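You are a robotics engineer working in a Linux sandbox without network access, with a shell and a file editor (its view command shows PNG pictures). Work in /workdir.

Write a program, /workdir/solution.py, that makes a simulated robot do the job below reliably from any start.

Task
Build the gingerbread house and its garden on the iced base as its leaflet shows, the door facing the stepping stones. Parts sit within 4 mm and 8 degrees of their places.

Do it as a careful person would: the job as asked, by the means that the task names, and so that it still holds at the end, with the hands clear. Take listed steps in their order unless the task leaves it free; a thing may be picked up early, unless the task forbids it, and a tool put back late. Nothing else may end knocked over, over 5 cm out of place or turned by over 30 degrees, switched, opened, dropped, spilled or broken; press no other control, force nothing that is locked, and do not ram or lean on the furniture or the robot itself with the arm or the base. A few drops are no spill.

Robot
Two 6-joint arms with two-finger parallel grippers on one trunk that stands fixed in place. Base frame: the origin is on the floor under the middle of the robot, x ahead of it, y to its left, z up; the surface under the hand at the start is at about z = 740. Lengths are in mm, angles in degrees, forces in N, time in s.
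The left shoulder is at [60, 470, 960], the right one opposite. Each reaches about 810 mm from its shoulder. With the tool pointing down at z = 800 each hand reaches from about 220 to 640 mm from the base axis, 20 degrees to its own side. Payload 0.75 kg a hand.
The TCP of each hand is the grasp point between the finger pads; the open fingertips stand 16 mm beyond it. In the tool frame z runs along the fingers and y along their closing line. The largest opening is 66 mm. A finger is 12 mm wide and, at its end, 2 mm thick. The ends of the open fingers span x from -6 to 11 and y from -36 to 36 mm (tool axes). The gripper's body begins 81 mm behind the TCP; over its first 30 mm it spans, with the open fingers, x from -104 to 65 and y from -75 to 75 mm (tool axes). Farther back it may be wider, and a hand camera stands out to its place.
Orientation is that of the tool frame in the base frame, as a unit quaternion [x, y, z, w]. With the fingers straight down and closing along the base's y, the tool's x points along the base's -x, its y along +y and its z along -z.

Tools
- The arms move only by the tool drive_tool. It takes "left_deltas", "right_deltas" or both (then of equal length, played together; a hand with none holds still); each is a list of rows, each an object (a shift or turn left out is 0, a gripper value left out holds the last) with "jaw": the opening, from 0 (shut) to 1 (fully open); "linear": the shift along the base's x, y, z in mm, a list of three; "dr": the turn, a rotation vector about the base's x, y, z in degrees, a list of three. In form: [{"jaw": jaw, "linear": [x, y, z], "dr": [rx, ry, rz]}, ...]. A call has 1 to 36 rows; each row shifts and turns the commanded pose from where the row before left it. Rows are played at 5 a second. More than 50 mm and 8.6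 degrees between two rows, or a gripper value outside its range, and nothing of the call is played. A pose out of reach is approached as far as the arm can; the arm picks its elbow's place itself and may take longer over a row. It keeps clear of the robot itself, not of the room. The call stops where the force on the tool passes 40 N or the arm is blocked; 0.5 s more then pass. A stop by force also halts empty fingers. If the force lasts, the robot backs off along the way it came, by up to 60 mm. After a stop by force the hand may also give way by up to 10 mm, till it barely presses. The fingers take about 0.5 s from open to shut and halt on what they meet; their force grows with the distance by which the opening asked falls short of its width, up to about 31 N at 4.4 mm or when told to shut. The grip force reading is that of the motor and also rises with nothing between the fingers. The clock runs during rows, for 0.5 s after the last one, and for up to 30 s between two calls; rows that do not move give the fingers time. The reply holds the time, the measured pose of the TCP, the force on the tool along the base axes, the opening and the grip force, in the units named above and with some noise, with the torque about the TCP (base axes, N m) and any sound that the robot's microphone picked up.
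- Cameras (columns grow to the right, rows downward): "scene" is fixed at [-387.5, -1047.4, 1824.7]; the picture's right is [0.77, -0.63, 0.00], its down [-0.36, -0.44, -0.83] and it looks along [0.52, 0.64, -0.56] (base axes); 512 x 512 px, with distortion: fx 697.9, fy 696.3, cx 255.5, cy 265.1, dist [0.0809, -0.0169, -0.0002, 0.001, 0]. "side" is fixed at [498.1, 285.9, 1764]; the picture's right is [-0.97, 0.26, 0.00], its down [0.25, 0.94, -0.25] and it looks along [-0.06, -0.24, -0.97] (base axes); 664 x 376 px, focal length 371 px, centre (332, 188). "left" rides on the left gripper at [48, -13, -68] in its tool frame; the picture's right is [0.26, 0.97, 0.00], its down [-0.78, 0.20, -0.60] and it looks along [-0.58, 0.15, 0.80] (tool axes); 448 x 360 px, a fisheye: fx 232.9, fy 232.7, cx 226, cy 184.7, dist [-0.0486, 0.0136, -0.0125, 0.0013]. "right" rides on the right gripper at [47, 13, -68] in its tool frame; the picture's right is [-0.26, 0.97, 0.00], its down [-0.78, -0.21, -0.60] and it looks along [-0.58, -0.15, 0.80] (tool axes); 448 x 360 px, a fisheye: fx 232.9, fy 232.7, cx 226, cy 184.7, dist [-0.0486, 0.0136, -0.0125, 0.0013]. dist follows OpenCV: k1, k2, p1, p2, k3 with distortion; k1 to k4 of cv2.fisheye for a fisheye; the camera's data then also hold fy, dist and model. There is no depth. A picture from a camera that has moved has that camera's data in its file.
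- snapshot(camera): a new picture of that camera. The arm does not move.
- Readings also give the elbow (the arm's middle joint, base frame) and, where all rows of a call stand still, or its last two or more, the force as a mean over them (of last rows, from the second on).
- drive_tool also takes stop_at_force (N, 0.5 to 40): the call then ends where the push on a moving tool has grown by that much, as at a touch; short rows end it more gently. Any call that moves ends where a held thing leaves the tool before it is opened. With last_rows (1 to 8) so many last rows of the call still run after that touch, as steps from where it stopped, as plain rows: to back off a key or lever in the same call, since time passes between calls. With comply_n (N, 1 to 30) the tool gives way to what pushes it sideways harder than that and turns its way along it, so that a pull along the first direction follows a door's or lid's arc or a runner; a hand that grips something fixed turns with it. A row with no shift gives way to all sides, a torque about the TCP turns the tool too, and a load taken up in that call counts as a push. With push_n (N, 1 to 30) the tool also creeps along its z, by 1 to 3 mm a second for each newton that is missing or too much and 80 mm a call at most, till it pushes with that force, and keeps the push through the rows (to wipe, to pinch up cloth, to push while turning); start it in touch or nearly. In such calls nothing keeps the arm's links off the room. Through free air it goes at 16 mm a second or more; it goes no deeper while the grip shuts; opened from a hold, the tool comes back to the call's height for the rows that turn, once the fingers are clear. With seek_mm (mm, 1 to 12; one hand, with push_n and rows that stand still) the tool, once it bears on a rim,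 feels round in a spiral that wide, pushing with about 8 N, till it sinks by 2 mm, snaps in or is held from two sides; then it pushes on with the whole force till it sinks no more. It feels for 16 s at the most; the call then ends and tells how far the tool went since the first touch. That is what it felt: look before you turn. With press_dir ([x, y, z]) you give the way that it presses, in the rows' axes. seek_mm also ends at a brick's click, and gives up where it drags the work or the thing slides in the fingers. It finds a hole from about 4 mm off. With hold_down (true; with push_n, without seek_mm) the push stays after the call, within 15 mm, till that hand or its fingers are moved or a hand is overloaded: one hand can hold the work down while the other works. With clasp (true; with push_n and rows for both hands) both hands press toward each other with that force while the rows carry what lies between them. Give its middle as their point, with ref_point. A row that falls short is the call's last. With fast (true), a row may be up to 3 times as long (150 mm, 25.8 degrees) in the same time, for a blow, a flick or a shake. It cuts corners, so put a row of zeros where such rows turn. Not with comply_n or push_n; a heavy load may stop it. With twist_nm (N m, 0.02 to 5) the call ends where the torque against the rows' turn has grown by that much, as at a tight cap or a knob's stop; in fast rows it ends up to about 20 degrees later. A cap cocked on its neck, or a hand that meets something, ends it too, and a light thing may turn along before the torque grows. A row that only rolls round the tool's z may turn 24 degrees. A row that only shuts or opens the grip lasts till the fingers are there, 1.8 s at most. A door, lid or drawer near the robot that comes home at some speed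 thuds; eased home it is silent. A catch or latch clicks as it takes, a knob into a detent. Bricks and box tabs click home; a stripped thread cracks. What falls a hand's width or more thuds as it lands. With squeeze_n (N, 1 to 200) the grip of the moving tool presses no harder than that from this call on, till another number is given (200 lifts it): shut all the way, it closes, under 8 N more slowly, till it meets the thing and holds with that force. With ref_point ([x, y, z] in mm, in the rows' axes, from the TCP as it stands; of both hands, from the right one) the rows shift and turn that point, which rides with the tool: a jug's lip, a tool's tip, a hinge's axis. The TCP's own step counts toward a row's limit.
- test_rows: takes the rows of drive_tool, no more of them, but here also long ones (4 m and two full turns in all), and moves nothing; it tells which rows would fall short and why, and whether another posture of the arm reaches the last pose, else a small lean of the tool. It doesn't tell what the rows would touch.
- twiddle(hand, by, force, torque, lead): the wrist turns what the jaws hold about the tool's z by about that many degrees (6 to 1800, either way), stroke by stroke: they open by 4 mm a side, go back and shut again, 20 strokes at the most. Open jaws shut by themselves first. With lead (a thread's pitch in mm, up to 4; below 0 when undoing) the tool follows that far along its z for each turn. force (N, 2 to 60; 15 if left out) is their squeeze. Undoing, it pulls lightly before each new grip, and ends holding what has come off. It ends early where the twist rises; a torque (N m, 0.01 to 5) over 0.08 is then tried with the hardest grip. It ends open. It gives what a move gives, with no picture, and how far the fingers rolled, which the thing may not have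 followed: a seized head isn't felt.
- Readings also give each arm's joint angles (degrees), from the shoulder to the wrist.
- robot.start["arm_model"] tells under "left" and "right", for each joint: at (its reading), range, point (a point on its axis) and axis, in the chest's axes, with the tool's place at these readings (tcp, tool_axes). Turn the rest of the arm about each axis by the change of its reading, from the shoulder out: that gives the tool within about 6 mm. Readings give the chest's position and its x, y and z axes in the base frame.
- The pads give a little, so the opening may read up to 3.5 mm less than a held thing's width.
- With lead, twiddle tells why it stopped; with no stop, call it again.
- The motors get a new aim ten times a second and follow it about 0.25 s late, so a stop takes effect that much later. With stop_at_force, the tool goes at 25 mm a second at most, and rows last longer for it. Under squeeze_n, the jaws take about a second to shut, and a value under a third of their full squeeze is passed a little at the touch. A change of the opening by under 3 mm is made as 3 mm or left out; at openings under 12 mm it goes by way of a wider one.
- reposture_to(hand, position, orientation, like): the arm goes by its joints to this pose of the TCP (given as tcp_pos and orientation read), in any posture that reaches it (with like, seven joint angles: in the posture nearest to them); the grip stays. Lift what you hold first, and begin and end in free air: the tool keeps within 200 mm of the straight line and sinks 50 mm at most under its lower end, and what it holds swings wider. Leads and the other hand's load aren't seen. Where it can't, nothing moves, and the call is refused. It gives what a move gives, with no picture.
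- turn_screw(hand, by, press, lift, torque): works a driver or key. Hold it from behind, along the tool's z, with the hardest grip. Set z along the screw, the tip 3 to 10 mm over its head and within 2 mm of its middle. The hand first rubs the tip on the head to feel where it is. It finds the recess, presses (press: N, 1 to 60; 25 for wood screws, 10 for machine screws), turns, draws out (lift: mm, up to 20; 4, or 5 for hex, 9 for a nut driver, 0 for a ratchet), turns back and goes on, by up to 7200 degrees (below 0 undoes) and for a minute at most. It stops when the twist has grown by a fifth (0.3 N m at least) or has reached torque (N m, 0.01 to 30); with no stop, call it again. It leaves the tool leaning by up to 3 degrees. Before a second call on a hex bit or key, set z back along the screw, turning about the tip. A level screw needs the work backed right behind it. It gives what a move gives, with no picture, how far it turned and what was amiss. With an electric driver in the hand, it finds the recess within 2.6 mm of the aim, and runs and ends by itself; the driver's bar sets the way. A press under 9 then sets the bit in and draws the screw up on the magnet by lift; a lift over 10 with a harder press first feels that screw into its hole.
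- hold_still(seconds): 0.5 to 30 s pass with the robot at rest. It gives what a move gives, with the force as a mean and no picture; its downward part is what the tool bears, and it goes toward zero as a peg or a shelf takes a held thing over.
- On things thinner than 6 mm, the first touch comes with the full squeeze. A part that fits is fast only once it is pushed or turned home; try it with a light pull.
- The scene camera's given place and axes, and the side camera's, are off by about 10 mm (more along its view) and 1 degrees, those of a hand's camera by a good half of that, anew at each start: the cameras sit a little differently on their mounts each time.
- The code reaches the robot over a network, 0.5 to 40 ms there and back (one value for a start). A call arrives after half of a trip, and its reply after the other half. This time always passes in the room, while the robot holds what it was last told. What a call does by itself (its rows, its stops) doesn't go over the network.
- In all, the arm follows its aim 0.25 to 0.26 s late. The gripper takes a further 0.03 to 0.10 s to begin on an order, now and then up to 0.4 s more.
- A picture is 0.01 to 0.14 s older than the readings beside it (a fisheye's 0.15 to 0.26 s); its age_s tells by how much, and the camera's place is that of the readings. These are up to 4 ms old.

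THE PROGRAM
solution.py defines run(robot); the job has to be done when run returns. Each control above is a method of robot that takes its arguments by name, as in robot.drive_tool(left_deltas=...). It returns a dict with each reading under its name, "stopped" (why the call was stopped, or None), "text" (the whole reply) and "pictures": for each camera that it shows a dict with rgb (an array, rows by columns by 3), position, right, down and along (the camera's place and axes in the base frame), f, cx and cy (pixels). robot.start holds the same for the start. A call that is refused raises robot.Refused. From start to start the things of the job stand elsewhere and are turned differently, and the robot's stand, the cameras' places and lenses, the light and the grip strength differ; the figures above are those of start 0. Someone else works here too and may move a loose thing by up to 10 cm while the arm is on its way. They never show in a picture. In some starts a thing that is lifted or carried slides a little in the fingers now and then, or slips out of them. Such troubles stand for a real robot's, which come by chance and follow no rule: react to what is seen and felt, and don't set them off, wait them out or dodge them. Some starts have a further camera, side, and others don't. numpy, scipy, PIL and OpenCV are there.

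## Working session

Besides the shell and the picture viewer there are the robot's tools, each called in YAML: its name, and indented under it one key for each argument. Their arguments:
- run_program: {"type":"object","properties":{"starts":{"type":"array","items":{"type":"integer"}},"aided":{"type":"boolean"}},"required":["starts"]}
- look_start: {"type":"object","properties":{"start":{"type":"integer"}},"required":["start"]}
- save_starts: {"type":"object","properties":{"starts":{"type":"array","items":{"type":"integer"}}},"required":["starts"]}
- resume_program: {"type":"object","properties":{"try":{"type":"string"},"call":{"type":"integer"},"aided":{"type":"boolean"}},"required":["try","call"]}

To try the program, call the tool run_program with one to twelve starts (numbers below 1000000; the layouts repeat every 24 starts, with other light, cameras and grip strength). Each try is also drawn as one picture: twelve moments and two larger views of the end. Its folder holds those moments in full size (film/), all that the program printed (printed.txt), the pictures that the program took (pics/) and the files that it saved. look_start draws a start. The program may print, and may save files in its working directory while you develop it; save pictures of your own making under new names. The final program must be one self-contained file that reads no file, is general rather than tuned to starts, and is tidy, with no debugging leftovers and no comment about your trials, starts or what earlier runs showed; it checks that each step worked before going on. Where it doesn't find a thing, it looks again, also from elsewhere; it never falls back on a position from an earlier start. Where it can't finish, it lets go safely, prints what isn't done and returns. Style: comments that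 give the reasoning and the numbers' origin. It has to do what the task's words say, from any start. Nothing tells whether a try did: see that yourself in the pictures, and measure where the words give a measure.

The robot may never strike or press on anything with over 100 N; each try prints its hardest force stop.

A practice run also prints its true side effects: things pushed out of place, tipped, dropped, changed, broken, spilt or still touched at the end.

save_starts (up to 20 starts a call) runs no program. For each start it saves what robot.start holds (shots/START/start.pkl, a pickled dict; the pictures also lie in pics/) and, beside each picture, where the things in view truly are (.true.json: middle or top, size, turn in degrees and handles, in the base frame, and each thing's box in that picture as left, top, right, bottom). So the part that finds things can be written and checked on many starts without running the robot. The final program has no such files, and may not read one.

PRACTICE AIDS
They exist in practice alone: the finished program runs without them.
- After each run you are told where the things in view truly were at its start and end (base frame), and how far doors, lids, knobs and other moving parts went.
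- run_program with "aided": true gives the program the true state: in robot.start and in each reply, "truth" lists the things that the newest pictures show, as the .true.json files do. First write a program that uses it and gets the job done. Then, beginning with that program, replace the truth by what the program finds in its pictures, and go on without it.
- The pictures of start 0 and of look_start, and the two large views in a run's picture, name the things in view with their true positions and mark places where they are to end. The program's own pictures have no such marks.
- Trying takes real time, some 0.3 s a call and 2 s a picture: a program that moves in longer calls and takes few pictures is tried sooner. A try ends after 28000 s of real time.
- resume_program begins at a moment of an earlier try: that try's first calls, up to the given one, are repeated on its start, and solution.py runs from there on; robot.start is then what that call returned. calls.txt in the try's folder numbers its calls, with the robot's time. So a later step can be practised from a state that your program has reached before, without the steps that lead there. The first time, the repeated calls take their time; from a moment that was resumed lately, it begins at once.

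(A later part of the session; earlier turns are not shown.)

```bash
cd /workdir; cat src/c_shapes.py src/d_edges.py src/e_vision.py
```

```text
# ---------------------------------------------------------------------------------------------
# The kit's shapes, measured on close-up pictures of its parts
# ---------------------------------------------------------------------------------------------

class Solid:
    """An outline in x and z, either `thick` along y or else spun about z; its origin is `at`."""
    CELL, RIM = 0.5, 60.0   # the distance map's cell size and how far it extends past the outline

    def __init__(self, half, thick=None, at=(0, 0, 0)):
        half = np.array(half, float)
        self.half, self.thick, self.at = half, thick, np.array(at, float)
        self.outline = np.vstack([half, [p * [-1, 1] for p in half[::-1] if p[0] > 0]])
        self.low, high = self.outline.min(0) - self.RIM, self.outline.max(0) + self.RIM
        inside = np.zeros(np.ceil((high - self.low) / self.CELL).astype(int)[::-1], np.uint8)
        corners = np.round((self.outline - self.low) / self.CELL * 16).astype(np.int32)
        cv2.fillPoly(inside, [corners], 1, shift=4)
        outward, inward = (cv2.distanceTransform(m, cv2.DIST_L2, 5) for m in (1 - inside, inside))
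        self.map = (outward - np.maximum(inward - 1, 0)) * self.CELL
        width, bottom, top = half[:, 0].max(), half[:, 1].min(), half[:, 1].max()
        self.centre = self.at + (bottom + top) / 2 * Z
        self.size = np.array([width, thick / 2 if thick else width, (top - bottom) / 2])

    def planar(self, x, z):
        """Distance from the outline, negative inside; never more than about RIM."""
        rows, columns = self.map.shape
        i = np.clip((z - self.low[1]) / self.CELL + 0.5, 0, rows - 1).astype(np.intp)
        j = np.clip((x - self.low[0]) / self.CELL + 0.5, 0, columns - 1).astype(np.intp)
        return self.map[i, j]

    def distance(self, p):
        p = p - self.at
        if self.thick is None:
            return self.planar(np.hypot(p[..., 0], p[..., 1]), p[..., 2])
        a, b = self.planar(p[..., 0], p[..., 2]), np.abs(p[..., 1]) - self.thick / 2
        return np.hypot(np.maximum(a, 0), np.maximum(b, 0)) + np.minimum(np.maximum(a, b), 0)


def box(x, y, z, at=(0, 0, 0)):
    return Solid([(x / 2, 0), (x / 2, z)], y, at)


# Each kind is a list of solids in one frame: z up, the origin in the middle of its underside
# (a lollipop's in its ball, the candy stick's halfway along).
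BALL, BALL_RADIUS = 51.5, 11.5   # a lollipop's ball: height of its middle over the stick's end
KNOB = -6 * X
SOLIDS = {
    'wall': [Solid([(54, 0), (54, 60), (45.6, 60), (44.1, 57), (44.1, 32), (35.9, 32), (35.9, 57),
                    (34.4, 60)], 7)],
    'window gable': [Solid([(36.4, 0), (37.9, 3), (37.9, 23.3), (46.1, 23.3), (46.1, 3), (47.6, 0),
                            (55.5, 0), (55.5, 20), (59.5, 34), (66.7, 42), (62.8, 45.8),
                            (56, 42.6), (0, 90)], 7)],
    'footed tree': [Solid([(15, 0), (15, 9), (26, 9), (15.5, 31), (20.3, 31), (11, 49.5),
                           (15, 49.5), (7.2, 67), (5.1, 67), (3.6, 64), (3.6, 38)], 6)],
    'pointed tree': [Solid([(3.6, 29.5), (3.6, 3), (5.1, 0), (26, 0), (15.5, 22), (20.3, 22),
                            (11, 40.5), (15, 40.5), (0, 74)], 6)],
    'fence': [Solid([(25, 0), (25, 32), (19.35, 38), (13.7, 32), (13.7, 21), (5.65, 21),
                     (5.65, 32), (0, 38)], 6)],
    # A roof's plate, the pad under it that fits between the gables, and the meringue on top.
    'roof': [box(73, 120, 6.7, 1.8 * Z), box(50, 69, 1.8),
             Solid([(9.4, 8), (9.6, 20), (6.6, 25.3), (0, 31)], at=KNOB)],
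    'candy stick': [Solid([(4.5, -55), (4.5, 55)])],
    'lollipop': [Solid([(1.2, -BALL), (2.3, 1.5 - BALL)] + [
        (BALL_RADIUS * np.sin(a), -BALL_RADIUS * np.cos(a)) for a in np.linspace(0.2, np.pi, 16)])],
    'stem': [Solid([(2.6, 0), (4, 2), (4, 14), (9, 14), (9.3, 19), (6.5, 36), (4, 36), (4, 42),
                    (2.4, 44)])],
    'cap': [Solid([(13.4, 0), (14.8, 2.8), (13.9, 8), (9.3, 15.3)])],
    'base': [box(268, 200, 2), box(256, 188, 18)],
    'rack': [box(277, 198, 16)],
    'block': [box(80, 190, 20)],
    'leaflet': [Solid([(125, 0), (0, 270)], 420)],   # an A3 card that leans back on its stand
}
SOLIDS['door gable'] = [Solid([(0, 39), (6.3, 37.3), (10.8, 32.8), (12.5, 26.5), (12.5, 0)]
                              + [tuple(p) for p in SOLIDS['window gable'][0].half], 7)]
PLATES = ('wall', 'window gable', 'door gable', 'footed tree', 'pointed tree', 'fence')
HOLDERS = ('base', 'rack', 'block')

# The base: x toward the trees, -y toward the fences. Its slots (x, y, size in x and y) and holes
# (x, y, radius) leave a part some 0.6 mm of play to each side.
BASE_TOP, SLOT_DEPTH, HOLE_DEPTH = 18.0, 9.0, 14.0
SLOTS = [(-77, 28, 8.2, 109.3), (7, 28, 8.2, 109.3), (90, 57, 31.3, 7.2), (90, -18, 31.3, 7.2),
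         (-95, -81, 51.3, 7.2), (30, -81, 51.3, 7.2), (92, -81, 51.3, 7.2)]
HOLES = [(-85, -52, 2.8), (2, -52, 2.8), (43, -47, 4.4)]
STONES = [(-35, -30, 6.1), (-39, -46, 6.1), (-32, -62, 6.1), (-35, -80, 6.1)]
SUNK, PLANTED = BASE_TOP - SLOT_DEPTH, BASE_TOP - HOLE_DEPTH
PITCH = 40.2   # of the gables' slopes
# A roof lies on the slopes with its eave in the gables' hooks, scallops hanging down.
ROOF_SEAT = shift(56, 0, BASE_TOP + 42.6) @ turn(1, PITCH) @ shift(-35.7, 0, -1.8)

# The leaflet, picture by picture: what goes where on the base. The order within a picture is free.
LEAFLET = [
    [('wall', flat(x, 28, 90, SUNK)) for x in (-77, 7)],
    [('window gable', flat(-35, 68, 0, BASE_TOP)), ('door gable', flat(-35, -12, 0, BASE_TOP))],
    [('roof', flat(-35, 28, yaw, 0) @ ROOF_SEAT) for yaw in (0, 180)],
    [('candy stick', shift(-35, 28, BASE_TOP + 100) @ turn(0, 90))],
    [('footed tree', flat(90, y, 0, SUNK)) for y in (57, -18)],
    [('pointed tree', flat(90, y, 90, BASE_TOP)) for y in (57, -18)],
    [('stem', shift(43, -47, PLANTED))]
    + [('lollipop', shift(x, -52, PLANTED + BALL)) for x in (-85, 2)],
    [('cap', shift(43, -47, PLANTED + 36))],
    [('fence', flat(x, -81, 0, SUNK)) for x in (-95, 30, 92)],
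]
PARTS = sum(LEAFLET, [])
# No finger fits into the groove between the roofs, so the candy stick's seat is where it is let go.
FALL = {'candy stick': 4.8}   # from there to where it comes to rest

# The ways in which a loose part lies on a level top, as its pose over that top; steadiest first.
RESTS = {kind: [shift(z=SOLIDS[kind][0].thick / 2) @ turn(0, 90)] for kind in PLATES}
RESTS.update({'roof': [shift()], 'candy stick': [shift(z=4.5) @ turn(0, 90)],
              'lollipop': [shift(z=BALL_RADIUS) @ turn(0, 79.4)],
              'stem': [shift(z=9.2) @ turn(0, 99.4) @ shift(z=-19), shift()],
              'cap': [shift(), shift(z=15.3) @ turn(0, 180)]})


class Thing:
    """Something on the table or in a hand."""

    def __init__(self, kind, pose):
        self.kind, self.pose = kind, pose
        self.seat = None   # once built in: its pose on the base
        self.lost = False   # it is not at its pose any more
        solids = SOLIDS[kind]
        low = np.min([solid.centre - solid.size for solid in solids], axis=0)
        high = np.max([solid.centre + solid.size for solid in solids], axis=0)
        self.middle, self.size = (low + high) / 2, (high - low) / 2

    @property
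    def centre(self):
        return apply(self.pose, self.middle)

    def distance(self, points, within=55.0):
        """From the surface, negative inside; past `within` the bounding box stands in for it."""
        local = (points - self.pose[:3, 3]) @ self.pose[:3, :3]
        out = norm(np.maximum(np.abs(local - self.middle) - self.size, 0))
        near = out < within
        out[near] = np.min([solid.distance(local[near]) for solid in SOLIDS[self.kind]], axis=0)
        return out


# ---------------------------------------------------------------------------------------------
# The hand as a cloud of balls (x, y, z, radius in the tool frame)
# ---------------------------------------------------------------------------------------------

TIP_X, TIP_Z, TIP_HALF = 3.3, 15.5, 5.4   # middle and half width of a fingertip's edge


def finger_balls():
    """A finger is a wedge that widens by 0.3 and thickens by 0.36 mm for each mm from its tip."""
    balls = []
    for depth in (1, 3, 6, 10, 14, 19, 25, 32, 40, 50, 60, 72, 85):
        grown = min(depth, 68)
        radius, half = 1 + 0.14 * grown, TIP_HALF + 0.3 * grown
        for x in np.linspace(radius - half, half - radius, 4):
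            balls.append((TIP_X - 0.03 * grown + x, 0.08 * grown + radius, TIP_Z - depth, radius))
    return np.array(balls)


FINGER = finger_balls()
BODY = np.array([(0, y, -97, 21) for y in span(-57, 57, 19)]                     # rail
                + [(0, 0, z, 34) for z in (-125, -160, -195)]                    # motor, wrist
                + [(-45, 0, -122, 20), (-80, -6, -116, 26), (-80, 6, -116, 26)]  # housing
                + [(50, y, -73, 14) for y in (-13, 13)] + [(35, 0, -95, 16)])    # camera


HAND_BALLS = np.vstack([FINGER, FINGER * [1, -1, 1, 1], BODY])
OPEN = 66.0   # the largest opening


def hand_balls(gap):
    """The balls at one opening, or at each of many."""
    sides = np.repeat([0.5, -0.5, 0], [len(FINGER), len(FINGER), len(BODY)])
    return HAND_BALLS + np.multiply.outer(gap, np.outer(sides, [0, 1, 0, 0]))


def carried(pose, balls):
    points = apply(pose, balls[..., :3])
    return np.concatenate([points, np.broadcast_to(balls[..., 3:], points.shape[:-1] + (1,))], -1)


def part_balls(solid):
    """Balls along a solid's rim, or along its axis if it is round."""
    if solid.thick is None:
        heights = np.linspace(solid.half[0, 1], solid.half[-1, 1], 14)[1:-1]
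        return np.c_[0 * heights, 0 * heights, heights, np.interp(heights, *solid.half.T[::-1])]
    points, normals = along(np.vstack([solid.outline, solid.outline[:1]]), 14)
    radius = min(solid.size)
    if solid.size[2] == radius:   # a slab that lies flat
        x, y = grid(*(np.linspace(radius - s, s - radius, 6) for s in solid.size[:2]))
        return np.c_[x, y, 0 * x + radius, 0 * x + radius]
    return np.insert(points - radius * normals, [1, 2], [0, radius], axis=1)


def along(corners, step):
    """Points along an open, anticlockwise 2D polyline, each with its outward normal."""
    points, normals = [], []
    for a, b in zip(corners[:-1], corners[1:]):
        count = max(1, round(norm(b - a) / step))
        points += [a + (b - a) * (k + 0.5) / count for k in range(count)]
        normals += [unit(b - a)[::-1] * [1, -1]] * count
    return np.array(points), np.array(normals)


FOREARM_BALLS = np.array([(0, 0, z, 38.0) for z in span(0, 300, 37.5)])
PART_BALLS = {kind: np.vstack([part_balls(solid) + [*solid.at, 0] for solid in solids])
              for kind, solids in SOLIDS.items()}


# ---------------------------------------------------------------------------------------------
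# The edges by which each kind shows in a picture
# ---------------------------------------------------------------------------------------------
# An edge sample is a row of ten numbers: a point, two unit vectors and a bevel. On a solid the
# vectors are the normals of the faces that meet there, and the sample shows where the camera sees
# just one of them. With PAINTED for its bevel it lies on a face: the vectors are that face's
# normal and the way out of the coloured patch.
PAINTED = -1.0


def samples(points, first, second, bevel=0.0):
    points, first, second = (a.reshape(-1, 3) for a in np.broadcast_arrays(points, first, second))
    return np.c_[points, first, second, np.full(len(points), bevel)]


def placed(pose, edges):
    first, second = (edges[:, k:k + 3] @ pose[:3, :3].T for k in (3, 6))
    return np.c_[apply(pose, edges[:, :3]), first, second, edges[:, 9]]


def solid_edges(solid, step=3.5, bevel=0.0):
    if solid.thick:
        loop = np.vstack([solid.outline, solid.outline[:1]])
        points, normals = (np.insert(a, 1, 0, axis=1) for a in along(loop, step))
        corners, sides = np.insert(solid.outline, 1, 0, axis=1), along(loop, 1e6)[1]
        sides = np.insert(sides, 1, 0, axis=1)
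        return np.vstack([row for side in (Y, -Y) for row in (
            samples(points + side * solid.thick / 2, normals, side, bevel),
            samples(corners + side * solid.thick / 5, sides, np.roll(sides, 1, axis=0)))])

    def spun(flat_points, offset=0.0):
        return apply(turn(2, span(0, 345, 15) + offset), np.insert(flat_points, 1, 0, axis=1))

    points, normals = along(solid.half, step)
    sides = np.vstack([[0, -1], along(solid.half, 1e6)[1], [0, 1]])
    rims = solid.half[:, 0] > 2
    return np.vstack([samples(spun(points), spun(normals, -7.5), spun(normals, 7.5)),
                      samples(*(spun(a[rims]) for a in (solid.half, sides[:-1], sides[1:])))])


def opening_edges(corners, height, step):
    """The rim of a slot, hole or stone in a level face whose colour lies outside it."""
    points, normals = along(np.vstack([corners, corners[:1]]), step)
    return samples(np.insert(points, 2, height, axis=1), Z, -np.insert(normals, 2, 0, axis=1), PAINTED)


def slot_edges(x, y, length, width, height):
    corners = np.array([(1, -1), (1, 1), (-1, 1), (-1, -1)]) * [length / 2, width / 2] + [x, y]
    return opening_edges(corners, height, 4.0 if max(length, width) < 60 else 7.0)


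def hole_edges(x, y, radius, height):
    corners = apply(turn(2, span(0, 324, 36)), X * radius / np.cos(np.radians(18)))[:, :2]
    return opening_edges(corners + [x, y], height, 1e6)


def top_edges(solid, step):
    edges = solid_edges(solid, step)
    return edges[edges[:, 2] > solid.half[:, 1].max() - 0.1]


def roof_edges():
    """The plate, the meringue, and four rows of six arcs of icing that bulge toward the eave."""
    plate, _, knob = SOLIDS['roof']
    row, arc, phase = grid(span(-27.8, 20.2, 16), 18.33 * span(-2.5, 2.5, 1),
                           (-0.35, -0.12, 0.12, 0.35))
    points = np.c_[row + 9.6 * np.cos(np.pi * phase), arc + 18.33 * phase, 0 * row + 8.8]
    out = unit(np.c_[0 * row + 18.33, 9.6 * np.pi * np.sin(np.pi * phase), 0 * row])
    icing = np.vstack([samples(points + 1.3 * side * out, Z, side * out, PAINTED)
                       for side in (1, -1)] + [placed(shift(*KNOB), solid_edges(knob, 4.4))])
    return {'ginger': placed(shift(*plate.at), solid_edges(plate, 7, 0.6)),
            'sugar': icing[knob.distance(icing[:, :3] + 0.5 * icing[:, 3:6]) > -0.2]}


def lollipop_edges():
    edges = solid_edges(SOLIDS['lollipop'][0])
    on_ball = edges[:, 2] > 1 - BALL_RADIUS
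    return {'orange': edges[on_ball], 'sugar': edges[~on_ball]}


def on_both_faces(points, out, relief):
    points, out = (np.insert(a, 1, 0, axis=1) for a in (points, out))
    return np.vstack([samples(points + relief * side, side, out, PAINTED) for side in (Y, -Y)])


def dot_edges(height=62.0, radius=5.5, relief=3.7):
    """The round sweet on a gable, whose colour tells the two gables apart."""
< truncated lines 296-384 >
...     self.balance = np.ones(3, np.float32)
        self.maps = {}

    @property
    def eye(self):
        return self.pose[:3, 3]

    def project(self, points):
        local = (points - self.eye) @ self.pose[:3, :3]
        sideways = norm(local[..., :2]) + 1e-9
        angle = np.minimum(np.arctan2(sideways, local[..., 2]), 1.3)
        scale = angle * np.polyval(self.lens, angle ** 2) / sideways
        return local[..., :2] * scale[..., None] * self.focal + self.middle

    def frames(self, points):
        """Which points fall within the picture, a few pixels from its border."""
        pixels = self.project(points)
        return ((angle_between(points - self.eye, self.pose[:3, 2]) < self.FIELD)
                & (pixels > 4).all(-1) & (pixels < np.array(self.rgb.shape[1::-1]) - 5).all(-1))

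    def shows(self, points, things=()):
        return self.frames(points) & in_sight(self.eye, points, self.hands, things)

    def tints(self):
        """ln(R/G), ln(G/B) and ln(G/level) for each pixel; the 6 keeps dark grain quiet."""
        logs = np.log(cv2.GaussianBlur(self.rgb, (0, 0), 0.6) * self.balance + 6)
        red, green, blue = np.moveaxis(logs, -1, 0)
        wooden = (green - blue > 0.25) & (red - green > 0.15) & (red - green < 0.5)
        level = np.percentile(green[wooden], 60) if wooden.mean() > 0.01 else np.log(110)
        return np.dstack([red - green, green - blue, green - level])

    def likeness(self, colour):
        """How much each pixel looks like that colour, from 0 to 1."""
        if 'tints' not in self.maps:
            self.maps['tints'] = self.tints()
        if colour not in self.maps:
            limits = np.float32(COLOURS[colour])
            worst = (self.maps['tints'] @ limits[:, :3].T + limits[:, 3]).min(-1)
            self.maps[colour] = np.clip(worst + 0.5, 0, 1)
        return self.maps[colour]

    def slope(self, colour, blur):
        """The gradient of the blurred likeness, scaled to 1 across a clean edge.

        For the FICKLE colour any change counts: this gives its gradient's xx, 2 xy and yy.
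        """
        image = np.log(self.rgb + 20) if colour == FICKLE else self.likeness(colour)
        smooth = cv2.GaussianBlur(image, (0, 0), blur)
        x, y = (cv2.Sobel(smooth, -1, k, 1 - k, ksize=1, scale=1.25 * np.hypot(blur, 1))
                for k in (1, 0))
        if colour != FICKLE:
            return cv2.merge([x, y])
        products = cv2.merge([(x * x).sum(-1), 2 * (x * y).sum(-1), (y * y).sum(-1)])
        size = np.sqrt(products[..., :1] + products[..., 2:]) + 1e-6
        return products / size / (size + 0.4)


def in_sight(eye, points, balls, things):
    """Which points the eye sees past the balls (the arms) and the things."""
    reach = norm(eye - points)
    way = (eye - points) / reach[:, None]
    centres = balls[:, :3] - eye
    depth = np.clip(-way @ centres.T, 0, reach[:, None])
    miss = (centres ** 2).sum(1) + depth * (depth + 2 * way @ centres.T)
    free = (miss > (balls[:, 3] + 1) ** 2).all(1)
    steps = np.r_[span(1.5, 30, 1.5), span(34, 150, 4)]   # finer than the thinnest plate
    for thing in things:
        nearest = np.clip(((thing.centre - points) * way).sum(1), 0, reach)[:, None] * way + points
        rays = np.flatnonzero(free & (norm(nearest - thing.centre) < norm(thing.size)))
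        if len(rays):
            marched = points[rays, None] + way[rays, None] * steps[:, None]
            free[rays] = (thing.distance(marched, 0.5) > -0.3).all(1)
    return free


def sample(image, pixels):
    pixels = np.float32(pixels)
    return cv2.remap(image, pixels[..., 0], pixels[..., 1], cv2.INTER_LINEAR,
                     borderMode=cv2.BORDER_REPLICATE)


def showing(edges, eye):
    """The edge samples that face an eye: their points, the ways out across them, their courses."""
    points, first, second, bevel = np.split(edges, (3, 6, 9), axis=1)
    sight = unit(eye - points)
    a, b = (first * sight).sum(1, keepdims=True), (second * sight).sum(1, keepdims=True)
    out = unit(np.sign(a) * (a * second - b * first))
    keep = np.where(bevel == PAINTED, a > 0.3, a * b < 0)[:, 0]
    cut = np.minimum(*((normal * out).sum(1, keepdims=True) for normal in (first, second)))
    points = points - np.maximum(bevel, 0) * cut * out
    return points[keep], out[keep], unit(np.cross(out, sight))[keep]


class Trace:
    """Where one colour's edges of a thing should lie in one view, and how they move with it."""

    def __init__(self, view, colour, thing, pivot, others):
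        self.view, self.colour = view, colour
        eye = apply(inverse(thing.pose), view.eye)
        points, out, course = showing(EDGES[thing.kind][colour], eye)
        points = apply(thing.pose, points)
        out, course = out @ thing.pose[:3, :3].T, course @ thing.pose[:3, :3].T
        seen = view.shows(points + 0.8 * out, [thing, *others])
        points, out, course = points[seen], out[seen], course[seen]
        self.points, self.pixels = points, view.project(points)
        self.course = unit(view.project(points + 0.1 * course) - self.pixels)
        self.out = self.course[:, ::-1] * [1, -1]
        self.out *= np.sign(((view.project(points + 0.1 * out) - self.pixels) * self.out).sum(1)
                            )[:, None]
        axes = pivot[:3, :3].T[:, None]
        levers = np.radians(np.cross(axes, points - pivot[:3, 3]))
        moves = np.concatenate([axes + 0 * points, levers])
        self.motion = (view.project(points + 0.1 * moves) - self.pixels) / 0.1   # (6, n, 2)

    def agreement(self, steps, slope):
        """For each small step of the thing, the colour's summed fall across the edges."""
        pixels = self.pixels + np.tensordot(steps, self.motion, 1)
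        x, y = np.float32(self.out.T)
        weights = np.c_[x * x, x * y, y * y] if self.colour == FICKLE else -np.c_[x, y]
        return (sample(slope, pixels) * weights).sum((1, 2))

    def offsets(self, reach):
        """Pixels outward to the likeliest edge on each sample's normal, and how sure each is."""
        ticks = span(-reach - 2, reach + 2, 0.5)
        line = self.pixels[:, None] + ticks[:, None] * self.out[:, None]
        rgb = sum(sample(self.view.rgb, line + k * self.course[:, None]) for k in (-1, 0, 1)) / 3
        like = sample(self.view.likeness(self.colour), line)
        contrast = norm(rgb[:, 3:] - rgb[:, :-3])   # over 1.5 px, about the lens's blur
        contrast = (contrast[:, 1:] + contrast[:, :-1])[:, 2:-2] / 2
        inner, outer = like[:, :-8] / 2 + like[:, 1:-7] / 2, like[:, 8:] / 2 + like[:, 7:-1] / 2
        # The colour should end here; a mere change of shade within it counts for less.
        fitting = np.clip(0.25 * inner + 1.5 * (inner - outer), 0.6 * (self.colour == FICKLE), 1)
        best = np.clip((np.sqrt(contrast) * fitting).argmax(1), 1, contrast.shape[1] - 2)
        rows = np.arange(len(best))
        for _ in range(2):   # the colours choose the edge, the contrast's peak places it
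            best = np.clip(best - 1 + np.argmax([contrast[rows, best + k] for k in (-1, 0, 1)], 0),
                           1, contrast.shape[1] - 2)
        before, peak, after = (contrast[rows, best + k] for k in (-1, 0, 1))
        fraction = 0.5 * (before - after) / np.minimum(before - 2 * peak + after, -1e-6)
        sure = fitting[rows, best] * np.clip(peak / 20 - 0.25, 0, 1) * (np.abs(fraction) <= 0.5)
        return ticks[4:-4][best] + 0.5 * np.clip(fraction, -0.5, 0.5), sure


class Fit:
    """A thing's pose, fitted to pictures from a guess.

    `spread` tells how far off the guess may be, as six deviations along and about the axes of
    `pivot`. The result has `pose`, `count` (edge samples in sight), `match` (the share of them
    that lie on a fitting edge) and `information` (what the pictures tell of the six values).
    """

    def __init__(self, kind, guess, views, spread, others=(), pivot=None):
        self.thing, self.guess, self.views, self.others = Thing(kind, guess), guess, views, others
        self.pivot = guess if pivot is None else pivot
        self.spread, self.step = np.array(spread, float), np.zeros(6)
        self.count, self.match, self.information = 0, 0.0, np.zeros((6, 6))
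        self.search()
        for reach in (3.0, 2.0, 1.5):
            self.refine(reach)
        self.thing.pose = self.pose

    @property
    def pose(self):
        return self.pivot @ nudge(self.step) @ inverse(self.pivot) @ self.guess

    @property
    def doubt(self):
        return np.sqrt(np.diag(np.linalg.inv(self.information + np.diag(self.spread ** -2))))

    def traces(self):
        self.thing.pose = self.pose
        pivot = self.pivot @ shift(*self.step[:3])
        traces = [Trace(view, colour, self.thing, pivot, self.others)
                  for view in self.views for colour in EDGES[self.thing.kind]]
        return [trace for trace in traces if len(trace.pixels)]

    def search(self):
        """Try many steps, then ever closer ones around the best, on ever sharper pictures."""
        random = np.random.default_rng(0)
        for blur, shares in ((3.0, (1.0, 0.45, 0.25)), (1.2, (0.2, 0.1, 0.05))):
            traces, best = self.traces(), np.zeros((1, 6))
            count = sum(len(trace.pixels) for trace in traces)
            if not count:
                return
            slopes = [trace.view.slope(trace.colour, blur) for trace in traces]
            for share in shares:
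                size = 1200 if share == 1 else 300
                steps = np.vstack([best, best[random.integers(len(best), size=size)]
                                   + random.normal(size=(size, 6)) * self.spread * share])
                score = sum(t.agreement(steps, slope) for t, slope in zip(traces, slopes)) / count
                score -= 0.003 * (((self.step + steps) / self.spread) ** 2).sum(1)
                best = steps[np.argsort(-score)[:12]]
            self.step = self.step + best[0]

    def refine(self, reach):
        traces = self.traces()
        self.count, self.match = sum(len(trace.pixels) for trace in traces), 0.0
        if self.count < 8:
            return
        offsets, sure = np.hstack([trace.offsets(reach) for trace in traces])
        rates = np.hstack([(trace.motion * trace.out).sum(-1) for trace in traces]).T
        prior, change = np.diag(self.spread ** -2), np.zeros(6)
        for _ in range(6):
            # Errors of neighbouring samples go together, so each counts as if good to 0.6 px.
            weights = sure / (1 + ((offsets - rates @ change) / (0.35 * reach)) ** 2) / 0.6 ** 2
            self.information = rates.T @ (rates * weights[:, None])
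            change = np.linalg.solve(self.information + prior,
                                     rates.T @ (weights * offsets) - prior @ self.step)
        self.step = self.step + change
        self.match = np.mean(np.minimum(2 * sure, 1) * (np.abs(offsets - rates @ change) < 1.0))


def mosaic(views, colours, ground, others=()):
    """The likeness to each colour at a level grid of points, from the views that show it best."""
    coarse = ground[::4, ::4]
    total, maps = 1e-12, np.zeros((len(colours), *ground.shape[:2]), np.float32)
    for view in views:
        # Near and steep views show the most, and smear upright things the least.
        weight = ((view.eye[2] - coarse[..., 2]) * 250 / norm(coarse - view.eye) ** 2) ** 8
        weight *= view.shows(coarse.reshape(-1, 3), others).reshape(weight.shape)
        weight, pixels = (cv2.warpAffine(np.float32(a), np.eye(2, 3) * 4, ground.shape[1::-1],
                                         borderMode=cv2.BORDER_REPLICATE)
                          for a in (weight, view.project(coarse)))
        total = total + weight
        maps += weight * [sample(view.likeness(colour), pixels) for colour in colours]
    return maps / total


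def sweep(kind, rest, views, others=(), count=3, allowed=None):
    """Likely poses, best first, for a thing that lies as in pose `rest`, anywhere on the table.

    The views are laid onto the level of its edges and matched with those edges at every yaw.
    `allowed` tells for a grid of points where the thing's middle may be.
    """
    thing = Thing(kind, rest)
    size, rest = norm(thing.size), moved(rest, thing.centre * [-1, -1, 0])
    cell = 3.0 if size > 90 else 2.0 if size > 60 else 1.6
    marks, is_round = {}, SOLIDS[kind][0].thick is None and abs(rest[2, 2]) > 0.99
    for colour, edges in EDGES[kind].items():
        if is_round:   # of its rims only the widest stands out from above
            edges = edges[norm(edges[:, :2]) > 0.8 * thing.size[0]]
        points, out, _ = showing(edges, apply(inverse(rest), rest[:3, 3] + [30, 20, 3000]))
        if len(points):
            marks[colour] = apply(rest, points), out @ rest[:3, :3].T
    level = np.median(np.vstack([points for points, _ in marks.values()])[:, 2])
    ground = np.stack(np.broadcast_arrays(span(150, 850, cell), span(-560, 540, cell)[:, None],
                                          level), -1)
    maps = [cv2.GaussianBlur(image, (0, 0), 0.8) for image in mosaic(views, marks, ground, others)]
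    half = int(size / cell) + 6
    best, best_yaw = np.zeros(ground.shape[:2], np.float32), np.zeros(ground.shape[:2])
    for yaw in [0] if is_round else np.linspace(0, 360, int(2.6 * size / cell), endpoint=False):
        score = 0.0
        for image, (points, out) in zip(maps, marks.values()):
            stencil = np.zeros((2 * half + 1,) * 2, np.float32)
            for cells, weight in ((-1, 1.0), (1, -0.5), (3, -0.5)):
                spots = np.int32(np.round(apply(turn(2, yaw), points / cell + cells * out))) + half
                np.add.at(stencil, (spots[:, 1], spots[:, 0]), weight / len(spots) / len(marks))
            score = score + cv2.filter2D(image, -1, stencil)
        best_yaw[score > best], best = yaw, np.maximum(best, score)
    if allowed:
        best *= allowed(ground)
    poses = []
    while len(poses) < count and best.max() > 0.04:
        row, column = np.unravel_index(best.argmax(), best.shape)
        poses.append(flat(*ground[row, column, :2], best_yaw[row, column], 0) @ rest)
        cv2.circle(best, (int(column), int(row)), int(min(size / 2, 30) / cell) + 2, 0, -1)
    return poses


def agreements(kind, poses, views, blur):
    """For poses that are turned much alike: how many edge samples the views bear out."""
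    scores, middle = np.zeros(len(poses)), poses[len(poses) // 2]
    for view in views:
        for colour, edges in EDGES[kind].items():
            points, out, _ = showing(edges, apply(inverse(middle), view.eye))
            spots = apply(poses, points)
            seen = view.frames(spots)
            if seen.any():
                pixels = view.project(spots)
                out = unit(view.project(apply(poses, points + 0.1 * out)) - pixels)
                scores -= (seen * (sample(view.slope(colour, blur), pixels) * out).sum(-1)).sum(1)
    return scores
```

```bash
cd /workdir; cat src/j_grasps.py src/k_plan.py
```

```text
# ---------------------------------------------------------------------------------------------
# The ways to hold each kind
# ---------------------------------------------------------------------------------------------

# The turns that leave a part looking the same.
SPINS = turn(2, span(0, 345, 15))
SYMMETRY = {kind: turn(2, [0, 180]) for kind in PLATES}
SYMMETRY.update({'roof': shift()[None], 'lollipop': SPINS, 'stem': SPINS, 'cap': SPINS,
                 'candy stick': np.vstack([SPINS, SPINS @ turn(0, 180)])})


def fingertips(past=0.0):
    """Turns a frame into a tool pose whose fingertips reach `past` beyond that frame's origin."""
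    return shift(-TIP_X, 0, np.asarray(past) - TIP_Z)


class Grasps:
    """Tool poses in a part's frame, with the part's width there and a cost for a poor hold.

    Each stands for all that its part's symmetry makes of it, as the hand cannot tell those apart.
    """

    def __init__(self, kind, *sets):
        tools, widths, costs = (np.concatenate(column) for column in zip(*sets))
        balls = carried(tools, hand_balls(widths + 6))
        free = (Thing(kind, shift()).distance(balls[..., :3], 20) - balls[..., 3]).min(-1) > 0.5
        self.kind, self.tools, self.widths, self.costs = kind, tools[free], widths[free], costs[free]

    def around(self, pose):
        """The tool poses at a part, by grasp and by symmetry."""
        return pose @ SYMMETRY[self.kind] @ self.tools[:, None]


def by_faces(solid):
    """A plate between the pads, from any side. Off its middle, a push turns it in the grip."""
    step = max(solid.size[0] / 4, 6.5)
    tilts = np.r_[span(-60, 60, 10), span(80, 280, 20)]
    x, z, tilt, roll = grid(step * np.arange(4), span(6, 2 * solid.size[2], 0.8 * step), tilts,
                            (0, 180))
    tools = shift(x, 0, z) @ aim(0, tilt, roll) @ fingertips()
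    across, back = grid((-4, 0, 4), (1, 5, 9, 13, 17))
    pad = apply(tools, np.c_[TIP_X + across, 0 * back, TIP_Z - back])
    inside = solid.planar(pad[..., 0], pad[..., 2]) < 0
    cover, root = inside.mean(1), apply(tools, [TIP_X, 0, TIP_Z - 30])
    keep = (cover > 0.55) & (inside[:, back < 6].mean(1) > 0.8)
    keep &= solid.planar(root[:, 0], root[:, 2]) > -3   # no deeper than the hand backs off
    costs = 4 * (1 - cover) + np.abs(pad[..., 0].mean(1)) / 12
    return tools[keep], np.full(keep.sum(), solid.thick), costs[keep]


def by_rim(solid):
    """A plate that has fallen flat, between two places on its rim that face each other."""
    points, normals = along(np.vstack([solid.outline, solid.outline[:1]]), 6)
    i, j = np.nonzero(norm(points[:, None] - points) > 0)
    line = points[i] - points[j]
    slant = np.maximum(angle_between(line, normals[i]), angle_between(-line, normals[j]))
    middle = (points[i] + points[j]) / 2
    costs = 6 + slant / 6 + norm(middle - solid.centre[::2]) / 10
    good = np.flatnonzero((slant < 24) & (norm(line) < OPEN - 5) & (middle[:, 0] >= 0)
                          & (solid.planar(*middle.T) < -2))
    pick, tilt = grid(good[np.argsort(costs[good])[:40]], (-30, -15, 0, 15, 30))
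    past = solid.thick / 2 - 1 - TIP_HALF * np.abs(np.sin(np.radians(tilt)))
    frames = shift(middle[pick, 0], 0, middle[pick, 1]) @ turn(0, 90)
    tools = frames @ aim(heading(line[pick]) - 90, tilt) @ fingertips(past)
    return (np.vstack([tools, tools @ shift(2 * TIP_X) @ turn(2, 180)]),
            np.tile(norm(line[pick]), 2), np.tile(costs[pick], 2))


def about_axis(width, heights, pasts, tilts, bearings=(0,), rolls=(0, 180), axis=(0, 0, 0)):
    """A round part, at these heights on its axis. The farther past that, the safer the hold."""
    height, past, bearing, tilt, roll = grid(heights, pasts, bearings, tilts, rolls)
    tools = shift(*axis[:2], height) @ aim(bearing, tilt, roll) @ fingertips(past)
    return tools, np.full(len(tools), width), 0.4 * (max(pasts) - past) + 0.02 * np.abs(height)


GRASPS = {kind: Grasps(kind, by_faces(SOLIDS[kind][0]), by_rim(SOLIDS[kind][0])) for kind in PLATES}
GRASPS.update({kind: Grasps(kind, about_axis(*how)) for kind, how in {
    'roof': (19.0, [17], [2, 5], [0, 10, 20, *span(30, 54, 4)], span(0, 345, 15), (0, 180), KNOB),
    'candy stick': (9.0, [0, -22], [1, 2.5, 4], span(40, 140, 10)),
    'lollipop': (23.0, [0], [4], span(0, 110, 5), [0], span(0, 345, 15)),
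    'stem': (18.0, [19, 24], [3, 6], span(0, 130, 5)),
    'cap': (28.5, [5.5], [2, 3, 4], [*span(0, 50, 5), *span(130, 180, 10)])}.items()})


# ---------------------------------------------------------------------------------------------
# Planning: which hand takes a part and how, and where the holders must stand for that
# ---------------------------------------------------------------------------------------------
# Costs are in rough units of risk; an endless cost means that it cannot be done.

BACK = 42.0   # the hand comes and goes along its fingers from this far
HAND_OVER, RELAY = 6.0, 9.0
# The heights over its seat at which a part can catch on something: the rim of a slot or hole,
# the walls' top and the ends of the two notches, the footed tree's tips and the end of its slit,
# the stem's pin. A roof and the candy stick are just laid on.
GATES = {kind: [SLOT_DEPTH] for kind in RESTS}
GATES.update({'window gable': [51, 27.7, 23], 'door gable': [51, 27.7, 23],
              'pointed tree': [58, 29], 'stem': [HOLE_DEPTH], 'lollipop': [HOLE_DEPTH],
              'cap': [8], 'roof': [], 'candy stick': []})
ENTRY = {kind: max(gates, default=5) for kind, gates in GATES.items()}
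FOOT = {'wall': 54, 'footed tree': 15, 'fence': 25}   # half the length that goes into a slot
# What rests on a part of each kind.
BEARS = {'wall': ('window gable', 'door gable'), 'window gable': ('roof',), 'door gable': ('roof',),
         'roof': ('candy stick',), 'footed tree': ('pointed tree',), 'stem': ('cap',)}


def entry_tilt(kind):
    """The tilt that lifts one end of a plate's foot 8 mm over the other; 0 if it has no foot."""
    return np.degrees(np.arcsin(4 / FOOT.get(kind, np.inf)))


def strain(arm, tools, rise=25.0):
    """The cost of working at tool poses, by how near the joints come to their limits."""
    costs = np.full(tools.shape[:-2], np.inf)
    steep = tools[..., 2, 2] < -0.4   # any flatter and the wrist would touch the table
    tools = tools[steep]
    slack = np.min([arm.slack(poses) for poses in
                    (tools, tools @ shift(z=-BACK), raised(tools, rise))], axis=0)
    costs[steep] = np.where(slack > 0, 7 * np.exp(-slack / 12) + 2 + 2 * tools[:, 2, 2], np.inf)
    return costs


def crowding(tools, widths, things, clearance=gap_to, least=0.3):
    """The cost of working at tool poses, by how near the slightly opened hand comes to things.

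    Fingertips may all but touch what a part lies on. Farther back the hand is less well known
    and swings wider, so it keeps up to 8 mm more, also on its way in and out.
    """
    body = np.vstack([BODY + [0, 0, -back, 8] for back in (0, 25, 50)])
    fingers = hand_balls(widths + 7)[..., :-len(BODY), :]
    fingers[..., 3] += np.clip(0.14 * (TIP_Z - 12 - fingers[..., 2]), 0, 7)
    balls = np.concatenate([carried(tools, fingers), carried(tools, body)], -2)
    gaps = clearance(balls, things) if len(tools) else np.zeros(0)
    return np.where(gaps > least, 4 * np.exp(-gaps / 2.5), np.inf)


def laying_costs(kind):
    """For each grasp: nothing if the part can be laid on the table with it, else a high cost."""
    tools = GRASPS[kind].around(RESTS[kind][0])
    lowest = carried(tools, hand_balls(GRASPS[kind].widths[:, None] + 7)) @ [0, 0, 1, -1]
    return np.where(((tools[..., 2, 2] < -0.62) & (lowest.min(-1) > -0.5)).any(1), 0.0, 30.0)


LAYING = {kind: laying_costs(kind) for kind in RESTS}


def best_pass(held, width, grasps, costs, able=True):
    """The cheapest grasp for the other hand that keeps clear of a hand at `held` on the part."""
    tools = grasps.around(shift())
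    able = able & (angle_between(tools[..., :3, 2], held[:3, 2]) > 55)
    costs = np.where(able, costs[:, None], np.inf)
    giver = carried(held, hand_balls(width + 16))
    giver[-len(BODY):, 3] += 8
    order = np.argsort(costs, axis=None)[:min(np.isfinite(costs).sum(), 600)]
    for batch in np.array_split(order, len(order) // 40 + 1) if len(order) else []:
        rows, columns = np.unravel_index(batch, costs.shape)
        takers = carried(tools[rows, columns], hand_balls(grasps.widths[rows] + 16))
        gaps = ball_gaps(takers, giver)
        total = np.where(gaps > 3.5, costs[rows, columns] + 4 * np.exp(-gaps / 5), np.inf)
        for best in np.argsort(total)[:np.isfinite(total).sum()]:
            tool = tools[rows[best], columns[best]]
            backed = np.array([takers[best] - BACK * tool[:, 2], takers[best] + BACK * held[:, 2]])
            if ball_gaps(backed, giver).min() > 14:   # the gap opens as either hand backs off
                return total[best], tool, grasps.widths[rows[best]]
    return np.inf, None, None


def swept(holder, step):
    """Points on a holder's rim all along a shift."""
    x, y = SOLIDS[holder.kind][0].size[:2]
    rim = along(np.array([(x, -y), (x, y), (-x, y), (-x, -y), (x, -y)]), 12)[0]
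    rim = np.vstack([rim, np.transpose(grid((-x, x), (-y, y)))])
    rim = apply(holder.pose, np.insert(rim, 2, 3, axis=1))
    return rim + np.linspace(0, 1, int(norm(step) / 12) + 2)[:, None, None] * step


class Planner(Surveyor):
    def __init__(self, robot):
        super().__init__(robot)
        self.seatings = self.ways_to_seat()

    @staticmethod
    def ways_to_seat():
        """For each part of the leaflet: its grasps, in the base's frame, that the rest leaves free."""
        built, seatings = [Thing('base', shift())], []
        for kind, seat in PARTS:
            grasps = GRASPS[kind]
            tools = grasps.around(seat)
            rows, columns = np.nonzero(tools[..., 2, 2] < -0.55)
            costs = crowding(tools[rows, columns], grasps.widths[rows], built) + grasps.costs[rows]
            keep = np.flatnonzero(costs < costs.min() + 4)
            keep = np.random.default_rng(0).permutation(keep)[:220]   # a sample tells enough
            seatings.append((rows[keep], tools[rows, columns][keep], costs[keep]))
            built.append(Thing(kind, seat))
        return seatings

    def built(self):
        """The parts that are built in, in the leaflet's order."""
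        return sorted((thing for thing in self.things if thing.seat is not None),
                      key=lambda thing: [kind for kind, _ in PARTS].index(thing.kind))

    def empty(self, seat):
        return all(norm((seat - thing.seat)[:3, 3]) > 1 for thing in self.built())

    def todo(self):
        return [(kind, seat) for kind, seat in PARTS if self.empty(seat)]

    def loose(self, kind):
        return [thing for thing in self.standing() if thing.kind == kind and thing.seat is None]

    def effort(self, arm, tools, widths, but, rise=25.0, least=0.3):
        """The cost for an arm to work at tool poses among all standing things but one."""
        costs = strain(arm, tools, rise)
        able = np.isfinite(costs)
        if able.any():
            forearms = carried(arm.links(arm.solve(tools[able]))[2], FOREARM_BALLS)
            costs[able] += np.where(self.clearance(forearms, self.standing(but)) > 10, 0, np.inf)
            costs[able] += crowding(tools[able], np.broadcast_to(widths, able.shape)[able],
                                    self.standing(but), self.clearance, least)
        return costs

    def offers(self, arm, kind, pose, but=None, rise=25.0, extra=0.0):
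        """The costs, by grasp and symmetry, for an arm to hold a part at a pose."""
        grasps = GRASPS[kind]
        costs = np.outer(grasps.costs + extra, np.ones(len(SYMMETRY[kind])))
        rows = np.isfinite(costs[:, 0])
        costs[rows] += self.effort(arm, grasps.around(pose)[rows], grasps.widths[rows, None], but,
                                   rise)
        return costs

    def seat_costs(self, kind, seat):
        """For each arm, the cost of seating a part with each grasp."""
        return {arm: self.offers(arm, kind, self.base.pose @ seat, rise=ENTRY[kind] + 25).min(1)
                for arm in self.arms}

    def plan_pick(self, things, seat_costs):
        """The cheapest way to get one of these parts on its way: (thing, arm, grasp, width)."""
        best = (np.inf, None)
        for thing, arm in itertools.product(things, self.arms):
            grasps, costs = GRASPS[thing.kind], self.offers(arm, thing.kind, thing.pose, thing)
            tools = grasps.around(shift())[np.arange(len(costs)), costs.argmin(1)]
            costs, passed = costs.min(1), seat_costs[self.other(arm)]
            least = min(each.min() for each in seat_costs.values())
            totals = costs + np.minimum(seat_costs[arm], least + 25 + LAYING[thing.kind])
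            for row in np.argsort(costs)[:160] if thing.kind in PLATES else []:
                if costs[row] + HAND_OVER + passed.min() >= min(totals.min(), best[0]):
                    break
                totals[row] = min(totals[row], costs[row] + HAND_OVER
                                  + best_pass(tools[row], grasps.widths[row], grasps, passed)[0])
            totals += self.whim(len(totals))
            row = totals.argmin()
            if totals[row] < best[0]:
                best = totals[row], (thing, arm, tools[row], grasps.widths[row])
        return best[1]

    def plan_seating(self, arm, pose):
        """The cost of putting the load down at a pose, and the like pose that suits its hold best.

        If the load has slid, the fingertips may land first; it then drops the last 2 mm.
        """
        poses = pose @ SYMMETRY[arm.load.kind]
        tools = poses @ inverse(arm.hold)
        costs = self.effort(arm, tools, arm.width, None, ENTRY[arm.load.kind] + 15, -2.0)
        if norm(pose[:3, 3] - arm.load.pose[:3, 3]) < 80:   # so near, it had best not turn much
            costs += angle_between(poses[:, :3, :2].sum(-1), arm.load.pose[:3, :2].sum(-1)) / 10
        return costs.min(), poses[costs.argmin()]

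    def plan_entry(self, arm, pose):
        """The poses by which the load goes down into its seat: for each stage a list of them.

        A slot leaves 0.6 mm of play to each side, no more than the arm scatters. So a plate goes
        in with one corner first, which needs a true aim only across the slot. It then slides up
        to the slot's end and is set level, guided by the slot.
        """
        if arm.load.kind in FALL:   # as far down as the fingers stay clear
            poses = shift(z=span(-4, 3, 0.5)) @ pose
            room = gap_to(carried(poses @ inverse(arm.hold), hand_balls(arm.gap)), self.standing())
            return [[poses[np.argmax(room >= min(1.5, room[-1]))]]]
        foot = FOOT.get(arm.load.kind)
        stages = [[raised(pose, gate - 4)] for gate in GATES[arm.load.kind]]
        if foot:
            shares = np.array([1, -1, 0.5, -0.5, 0.01])
            sides, tilts = np.sign(shares), shares * entry_tilt(arm.load.kind)
            inside, at_end = (stages[0][0] @ shift(sides * (foot + gap)) @ turn(1, tilts)
                              @ shift(-sides * foot) for gap in (-2.5, 2))
            costs = self.effort(arm, inside @ inverse(arm.hold), arm.width, None)
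            best = np.argmin(np.minimum(costs, 50) - 6 * np.abs(shares))
            stages = [[inside[best]], [at_end[best], stages[0][0] @ shift(2 * sides[best])]]
        return stages + [[raised(pose, -2)]]

    def plan_pass(self, arm, seat_costs, taker_only=False):
        """The other hand's grasp on the load: one that seats it, or else lets it be passed back."""
        grasps, held, taker = GRASPS[arm.load.kind], inverse(arm.hold), self.other(arm)
        able = True
        if taker_only:   # the load stays where it is
            tools = grasps.around(arm.load.pose)
            able = np.minimum(taker.slack(tools), taker.slack(tools @ shift(z=-BACK - 15))) > 0
        _, tool, width = best_pass(held, arm.width, grasps, seat_costs[taker], able)
        costs = grasps.costs.copy()
        for _ in range(40 if tool is None else 0):
            _, tool, width = best_pass(held, arm.width, grasps, costs, able)
            if tool is None or best_pass(tool, width, grasps, seat_costs[arm])[1] is not None:
                break
            like = angle_between(grasps.around(shift())[..., :3, 2], tool[:3, 2]).min(1) < 5
            costs[like] = np.inf
        if tool is None:
            raise Trouble(f'the {arm.load.kind} cannot be passed on')
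        return tool, width

    def plan_meeting(self, arm, grasp, width):
        """Where a hand holds its load out for the other's grasp: low, and not over the house."""
        taker = self.other(arm)
        x, y, z, bearing, tilt, roll = grid((270, 350, 430, 510), span(-180, 180, 90), (880, 940),
                                            span(15, 105, 30), (30, 50, 70, 90), span(0, 330, 30))
        gives = shift(x, y, z) @ aim(arm.sign * bearing, tilt, roll)
        takes = gives @ arm.hold @ grasp
        slack = np.min([each.slack(poses @ shift(z=-back)) for back in (0, BACK + 15)
                        for each, poses in ((arm, gives), (taker, takes))], axis=0)
        costs = 7 * np.exp(-slack / 12) + (z - 880) / 60
        costs += 3 * (self.base.distance(np.c_[x, y, 0 * z + TABLE + 9], 30) < 30)
        costs += np.abs(arm.solve(gives) - arm.q).max(1) / 90 + self.whim(len(gives))
        for i in np.argsort(np.where(slack > 3, costs, np.inf))[:min((slack > 3).sum(), 400)]:
            backs, forearms = shift(z=[0, -BACK - 15, -BACK - 40]), len(FOREARM_BALLS)
            giving = arm.balls(arm.solve(gives[i] @ backs), OPEN)
            taking = taker.balls(taker.solve(takes[i] @ backs), OPEN)
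            if (self.clearance(giving, self.standing()).min() > self.ROOMY + 5
                    and self.clearance(taking, self.standing()).min() > self.ROOMY + 5
                    and ball_gaps(taking[:, -forearms:], giving[0]).min() > self.ALOOF
                    and ball_gaps(taking, giving[0, -forearms:]).min() > self.ALOOF):
                return gives[i]
        raise Trouble('the hands have nowhere to meet')

    def plan_put_down(self, arm, seat_costs=None, keep_off=()):
        """A free spot for the load, from where it can be taken to its seat (if costs are given)."""
        load, things = arm.load, self.standing() + list(keep_off)
        rests = [moved(rest, -apply(rest, load.middle) * [1, 1, 0]) for rest in RESTS[load.kind]]
        x, y = grid(span(210, 700, 25), span(self.right_end + 30, self.left_end - 30, 25))
        spots = np.c_[x, y, 0 * x + TABLE + 8]
        spots = spots[np.all([thing.distance(spots) > 35 for thing in things], axis=0)]
        takers = [each for each in self.arms if seat_costs and np.isfinite(seat_costs[each]).any()]
        far = {each: norm(spots - each.shoulder) for each in self.arms}
        remote = np.maximum(far[arm], np.min([far[each] for each in takers or [arm]], axis=0))
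        spots, offers = spots[np.argsort(np.abs(remote - 520) + 30 * self.whim(len(spots)))], []
        # If the load has slid far into the hand, it has to fall the last bit.
        for fall, spot, rest in itertools.product((0, 5, 12, 25), spots[:90], rests):
            poses = flat(*spot[:2], span(0, 330, 30), TABLE + fall) @ rest
            balls = carried(poses, PART_BALLS[load.kind])
            x, y = balls[..., 0], balls[..., 1]
            inside = ((x > 195) & (y > self.right_end + 15) & (y < self.left_end - 20)).all(1)
            for pose in poses[inside & (gap_to(balls, things) > 26)]:
                cost, pose = self.plan_seating(arm, pose)
                if np.isfinite(cost) and takers:
                    cost += min(self.offers(each, load.kind, pose, extra=seat_costs[each]).min()
                                for each in takers)
                if np.isfinite(cost):
                    offers.append((cost + 30 * (rest is not rests[0]) + 2 * fall, raised(pose, -fall)))
            if len(offers) > 40:
                break
        if not offers:
            raise Trouble(f'no free spot for the {load.kind}')
        return min(offers, key=lambda offer: offer[0])[1]

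    def riders(self, holder):
        """The things that stand in or lie on a holder."""
        return [thing for thing in self.standing(holder) if thing.kind in RESTS
                and holder.distance(np.r_[thing.centre[:2], TABLE + 9][None], 1)[0] <= 0
                and thing.centre[2] > TABLE + 18]

    def in_the_way(self, holder, step, others):
        """The things that a holder would come too near on a shift."""
        rim, hits = swept(holder, step), []
        for thing in others:
            gaps = thing.distance(np.vstack([rim, rim + 11 * Z]), 30).min(1)
            if gaps.min() < (min(14.0, gaps[0] - 1.5) if thing.kind not in RESTS else 22.0):
                hits.append(thing)
        return hits

    def plan_site(self, holder, costs_at, keep_off=()):
        """The best shift for a holder. Loose parts in its way count against it."""
        x, y = grid(span(-300, 60, 20), span(-160, 160, 20))
        steps = np.c_[x, y, 0 * x]
        others = self.standing(holder, *self.riders(holder)) + list(keep_off)
        near, right, _ = swept(holder, 0 * Z)[0].min(0)
        # It stays clear of the robot's platform, of the table's end and of the work on the left.
        steps = steps[(x >= min(205 - near, 0)) & (y >= min(self.right_end - right, 0))
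                      & (y <= max(self.left_end - 110 - holder.centre[1], 0))]
        hits = [self.in_the_way(holder, step, others) if norm(step) else [] for step in steps]
        able = [i for i, hit in enumerate(hits) if all(thing.kind in RESTS for thing in hit)]
        costs = costs_at(shift(*steps[able].T) @ holder.pose) + [
            RELAY * len(hits[i]) + norm(steps[i]) / 40 + 5 * (norm(steps[i]) > 0) for i in able]
        return steps[able[costs.argmin()]]

    def rack_costs(self):
        """Gives the cost, for poses of the rack, of taking its plates out. Any miss costs 100."""
        ways = []
        for thing in self.riders(self.rack):
            costs = np.repeat(GRASPS[thing.kind].costs, len(SYMMETRY[thing.kind]))
            tools = GRASPS[thing.kind].around(thing.pose).reshape(-1, 4, 4)
            widths = np.repeat(GRASPS[thing.kind].widths, len(SYMMETRY[thing.kind]))
            steep = tools[:, 2, 2] < -0.6
            costs = costs[steep] + crowding(tools[steep], widths[steep], [self.rack])
            ways.append(inverse(self.rack.pose) @ tools[steep][costs < costs.min() + 1.5])
        return lambda poses: sum((np.minimum(strain(self.arms[0], poses[:, None] @ tools).min(1), 100)
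                                  for tools in ways), np.zeros(len(poses)))

    def base_costs(self):
        """Gives the cost, for poses of the base, of building the rest. Any miss costs 100."""
        jobs, left = [], {kind: itertools.cycle(self.loose(kind) or [None]) for kind in RESTS}
        for (kind, seat), seating in zip(PARTS, self.seatings):
            if self.empty(seat):
                thing = next(left[kind])
                picks = [strain(arm, GRASPS[kind].around(thing.pose)).min(1) if thing else
                         np.zeros(len(GRASPS[kind].costs)) for arm in self.arms]
                detour = min(np.min(picks), 7) + (HAND_OVER if kind in PLATES else RELAY + 6)
                jobs.append((ENTRY[kind] + 25, seating, np.minimum(picks, detour)))

        def costs_at(poses):
            total = np.zeros(len(poses))
            for rise, (rows, tools, costs), picks in jobs:
                tools = poses[:, None] @ tools
                room = self.clearance(carried(tools, BODY[[0, 6, 9, 12]]), []) > 8
                total += np.min([np.where(room, strain(arm, tools, rise) + costs + pick[rows], 100)
                                 for arm, pick in zip(self.arms, picks)], axis=(0, 2)).clip(0, 100)
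            return total
        return costs_at

    def plan_drag(self, holder, step):
        """The arm, and the pose in a free slot, with which to drag a holder by a step."""
        slots = SLOTS if holder is self.base else [(x, 0, 8.2, 186) for x in RACK_SLOTS]
        top = SOLIDS[holder.kind][-1].half[-1, 1]
        tools = []
        for x, y, length, width in slots:
            reach = max(length, width) / 2 - 13
            place, tilt, roll = grid(np.linspace(-reach, reach, int(reach / 5) + 1),
                                     span(-45, 45, 15), (0, 180))
            tools.append(flat(x, y, 90 * (width > length), top) @ shift(place) @ aim(0, tilt, roll))
        tools = holder.pose @ np.vstack(tools)
        # Pulled off its middle, a holder swings round; pushed from behind, it swerves.
        lever = (tools[:, :3, 3] - holder.centre) @ np.transpose([unit(step), np.cross(Z, unit(step))])
        costs = np.abs(lever[:, 1]) / 6 + np.maximum(-lever[:, 0], 0) / 12
        tools, others = tools @ fingertips(), self.standing(holder)
        costs += crowding(raised(tools, -3), np.zeros(len(tools)), others, self.clearance)
        costs += crowding(moved(tools, step), np.zeros(len(tools)),
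                          self.standing(holder, *self.riders(holder)), self.clearance)
        costs = np.array([costs + strain(arm, tools) + strain(arm, moved(tools, step + 25 * unit(step)))
                          + self.whim(len(tools)) for arm in self.arms])
        if not np.isfinite(costs.min()):
            raise Trouble(f'no slot of the {holder.kind} is in reach')
        side, best = np.unravel_index(costs.argmin(), costs.shape)
        return self.arms[side], tools[best]
```

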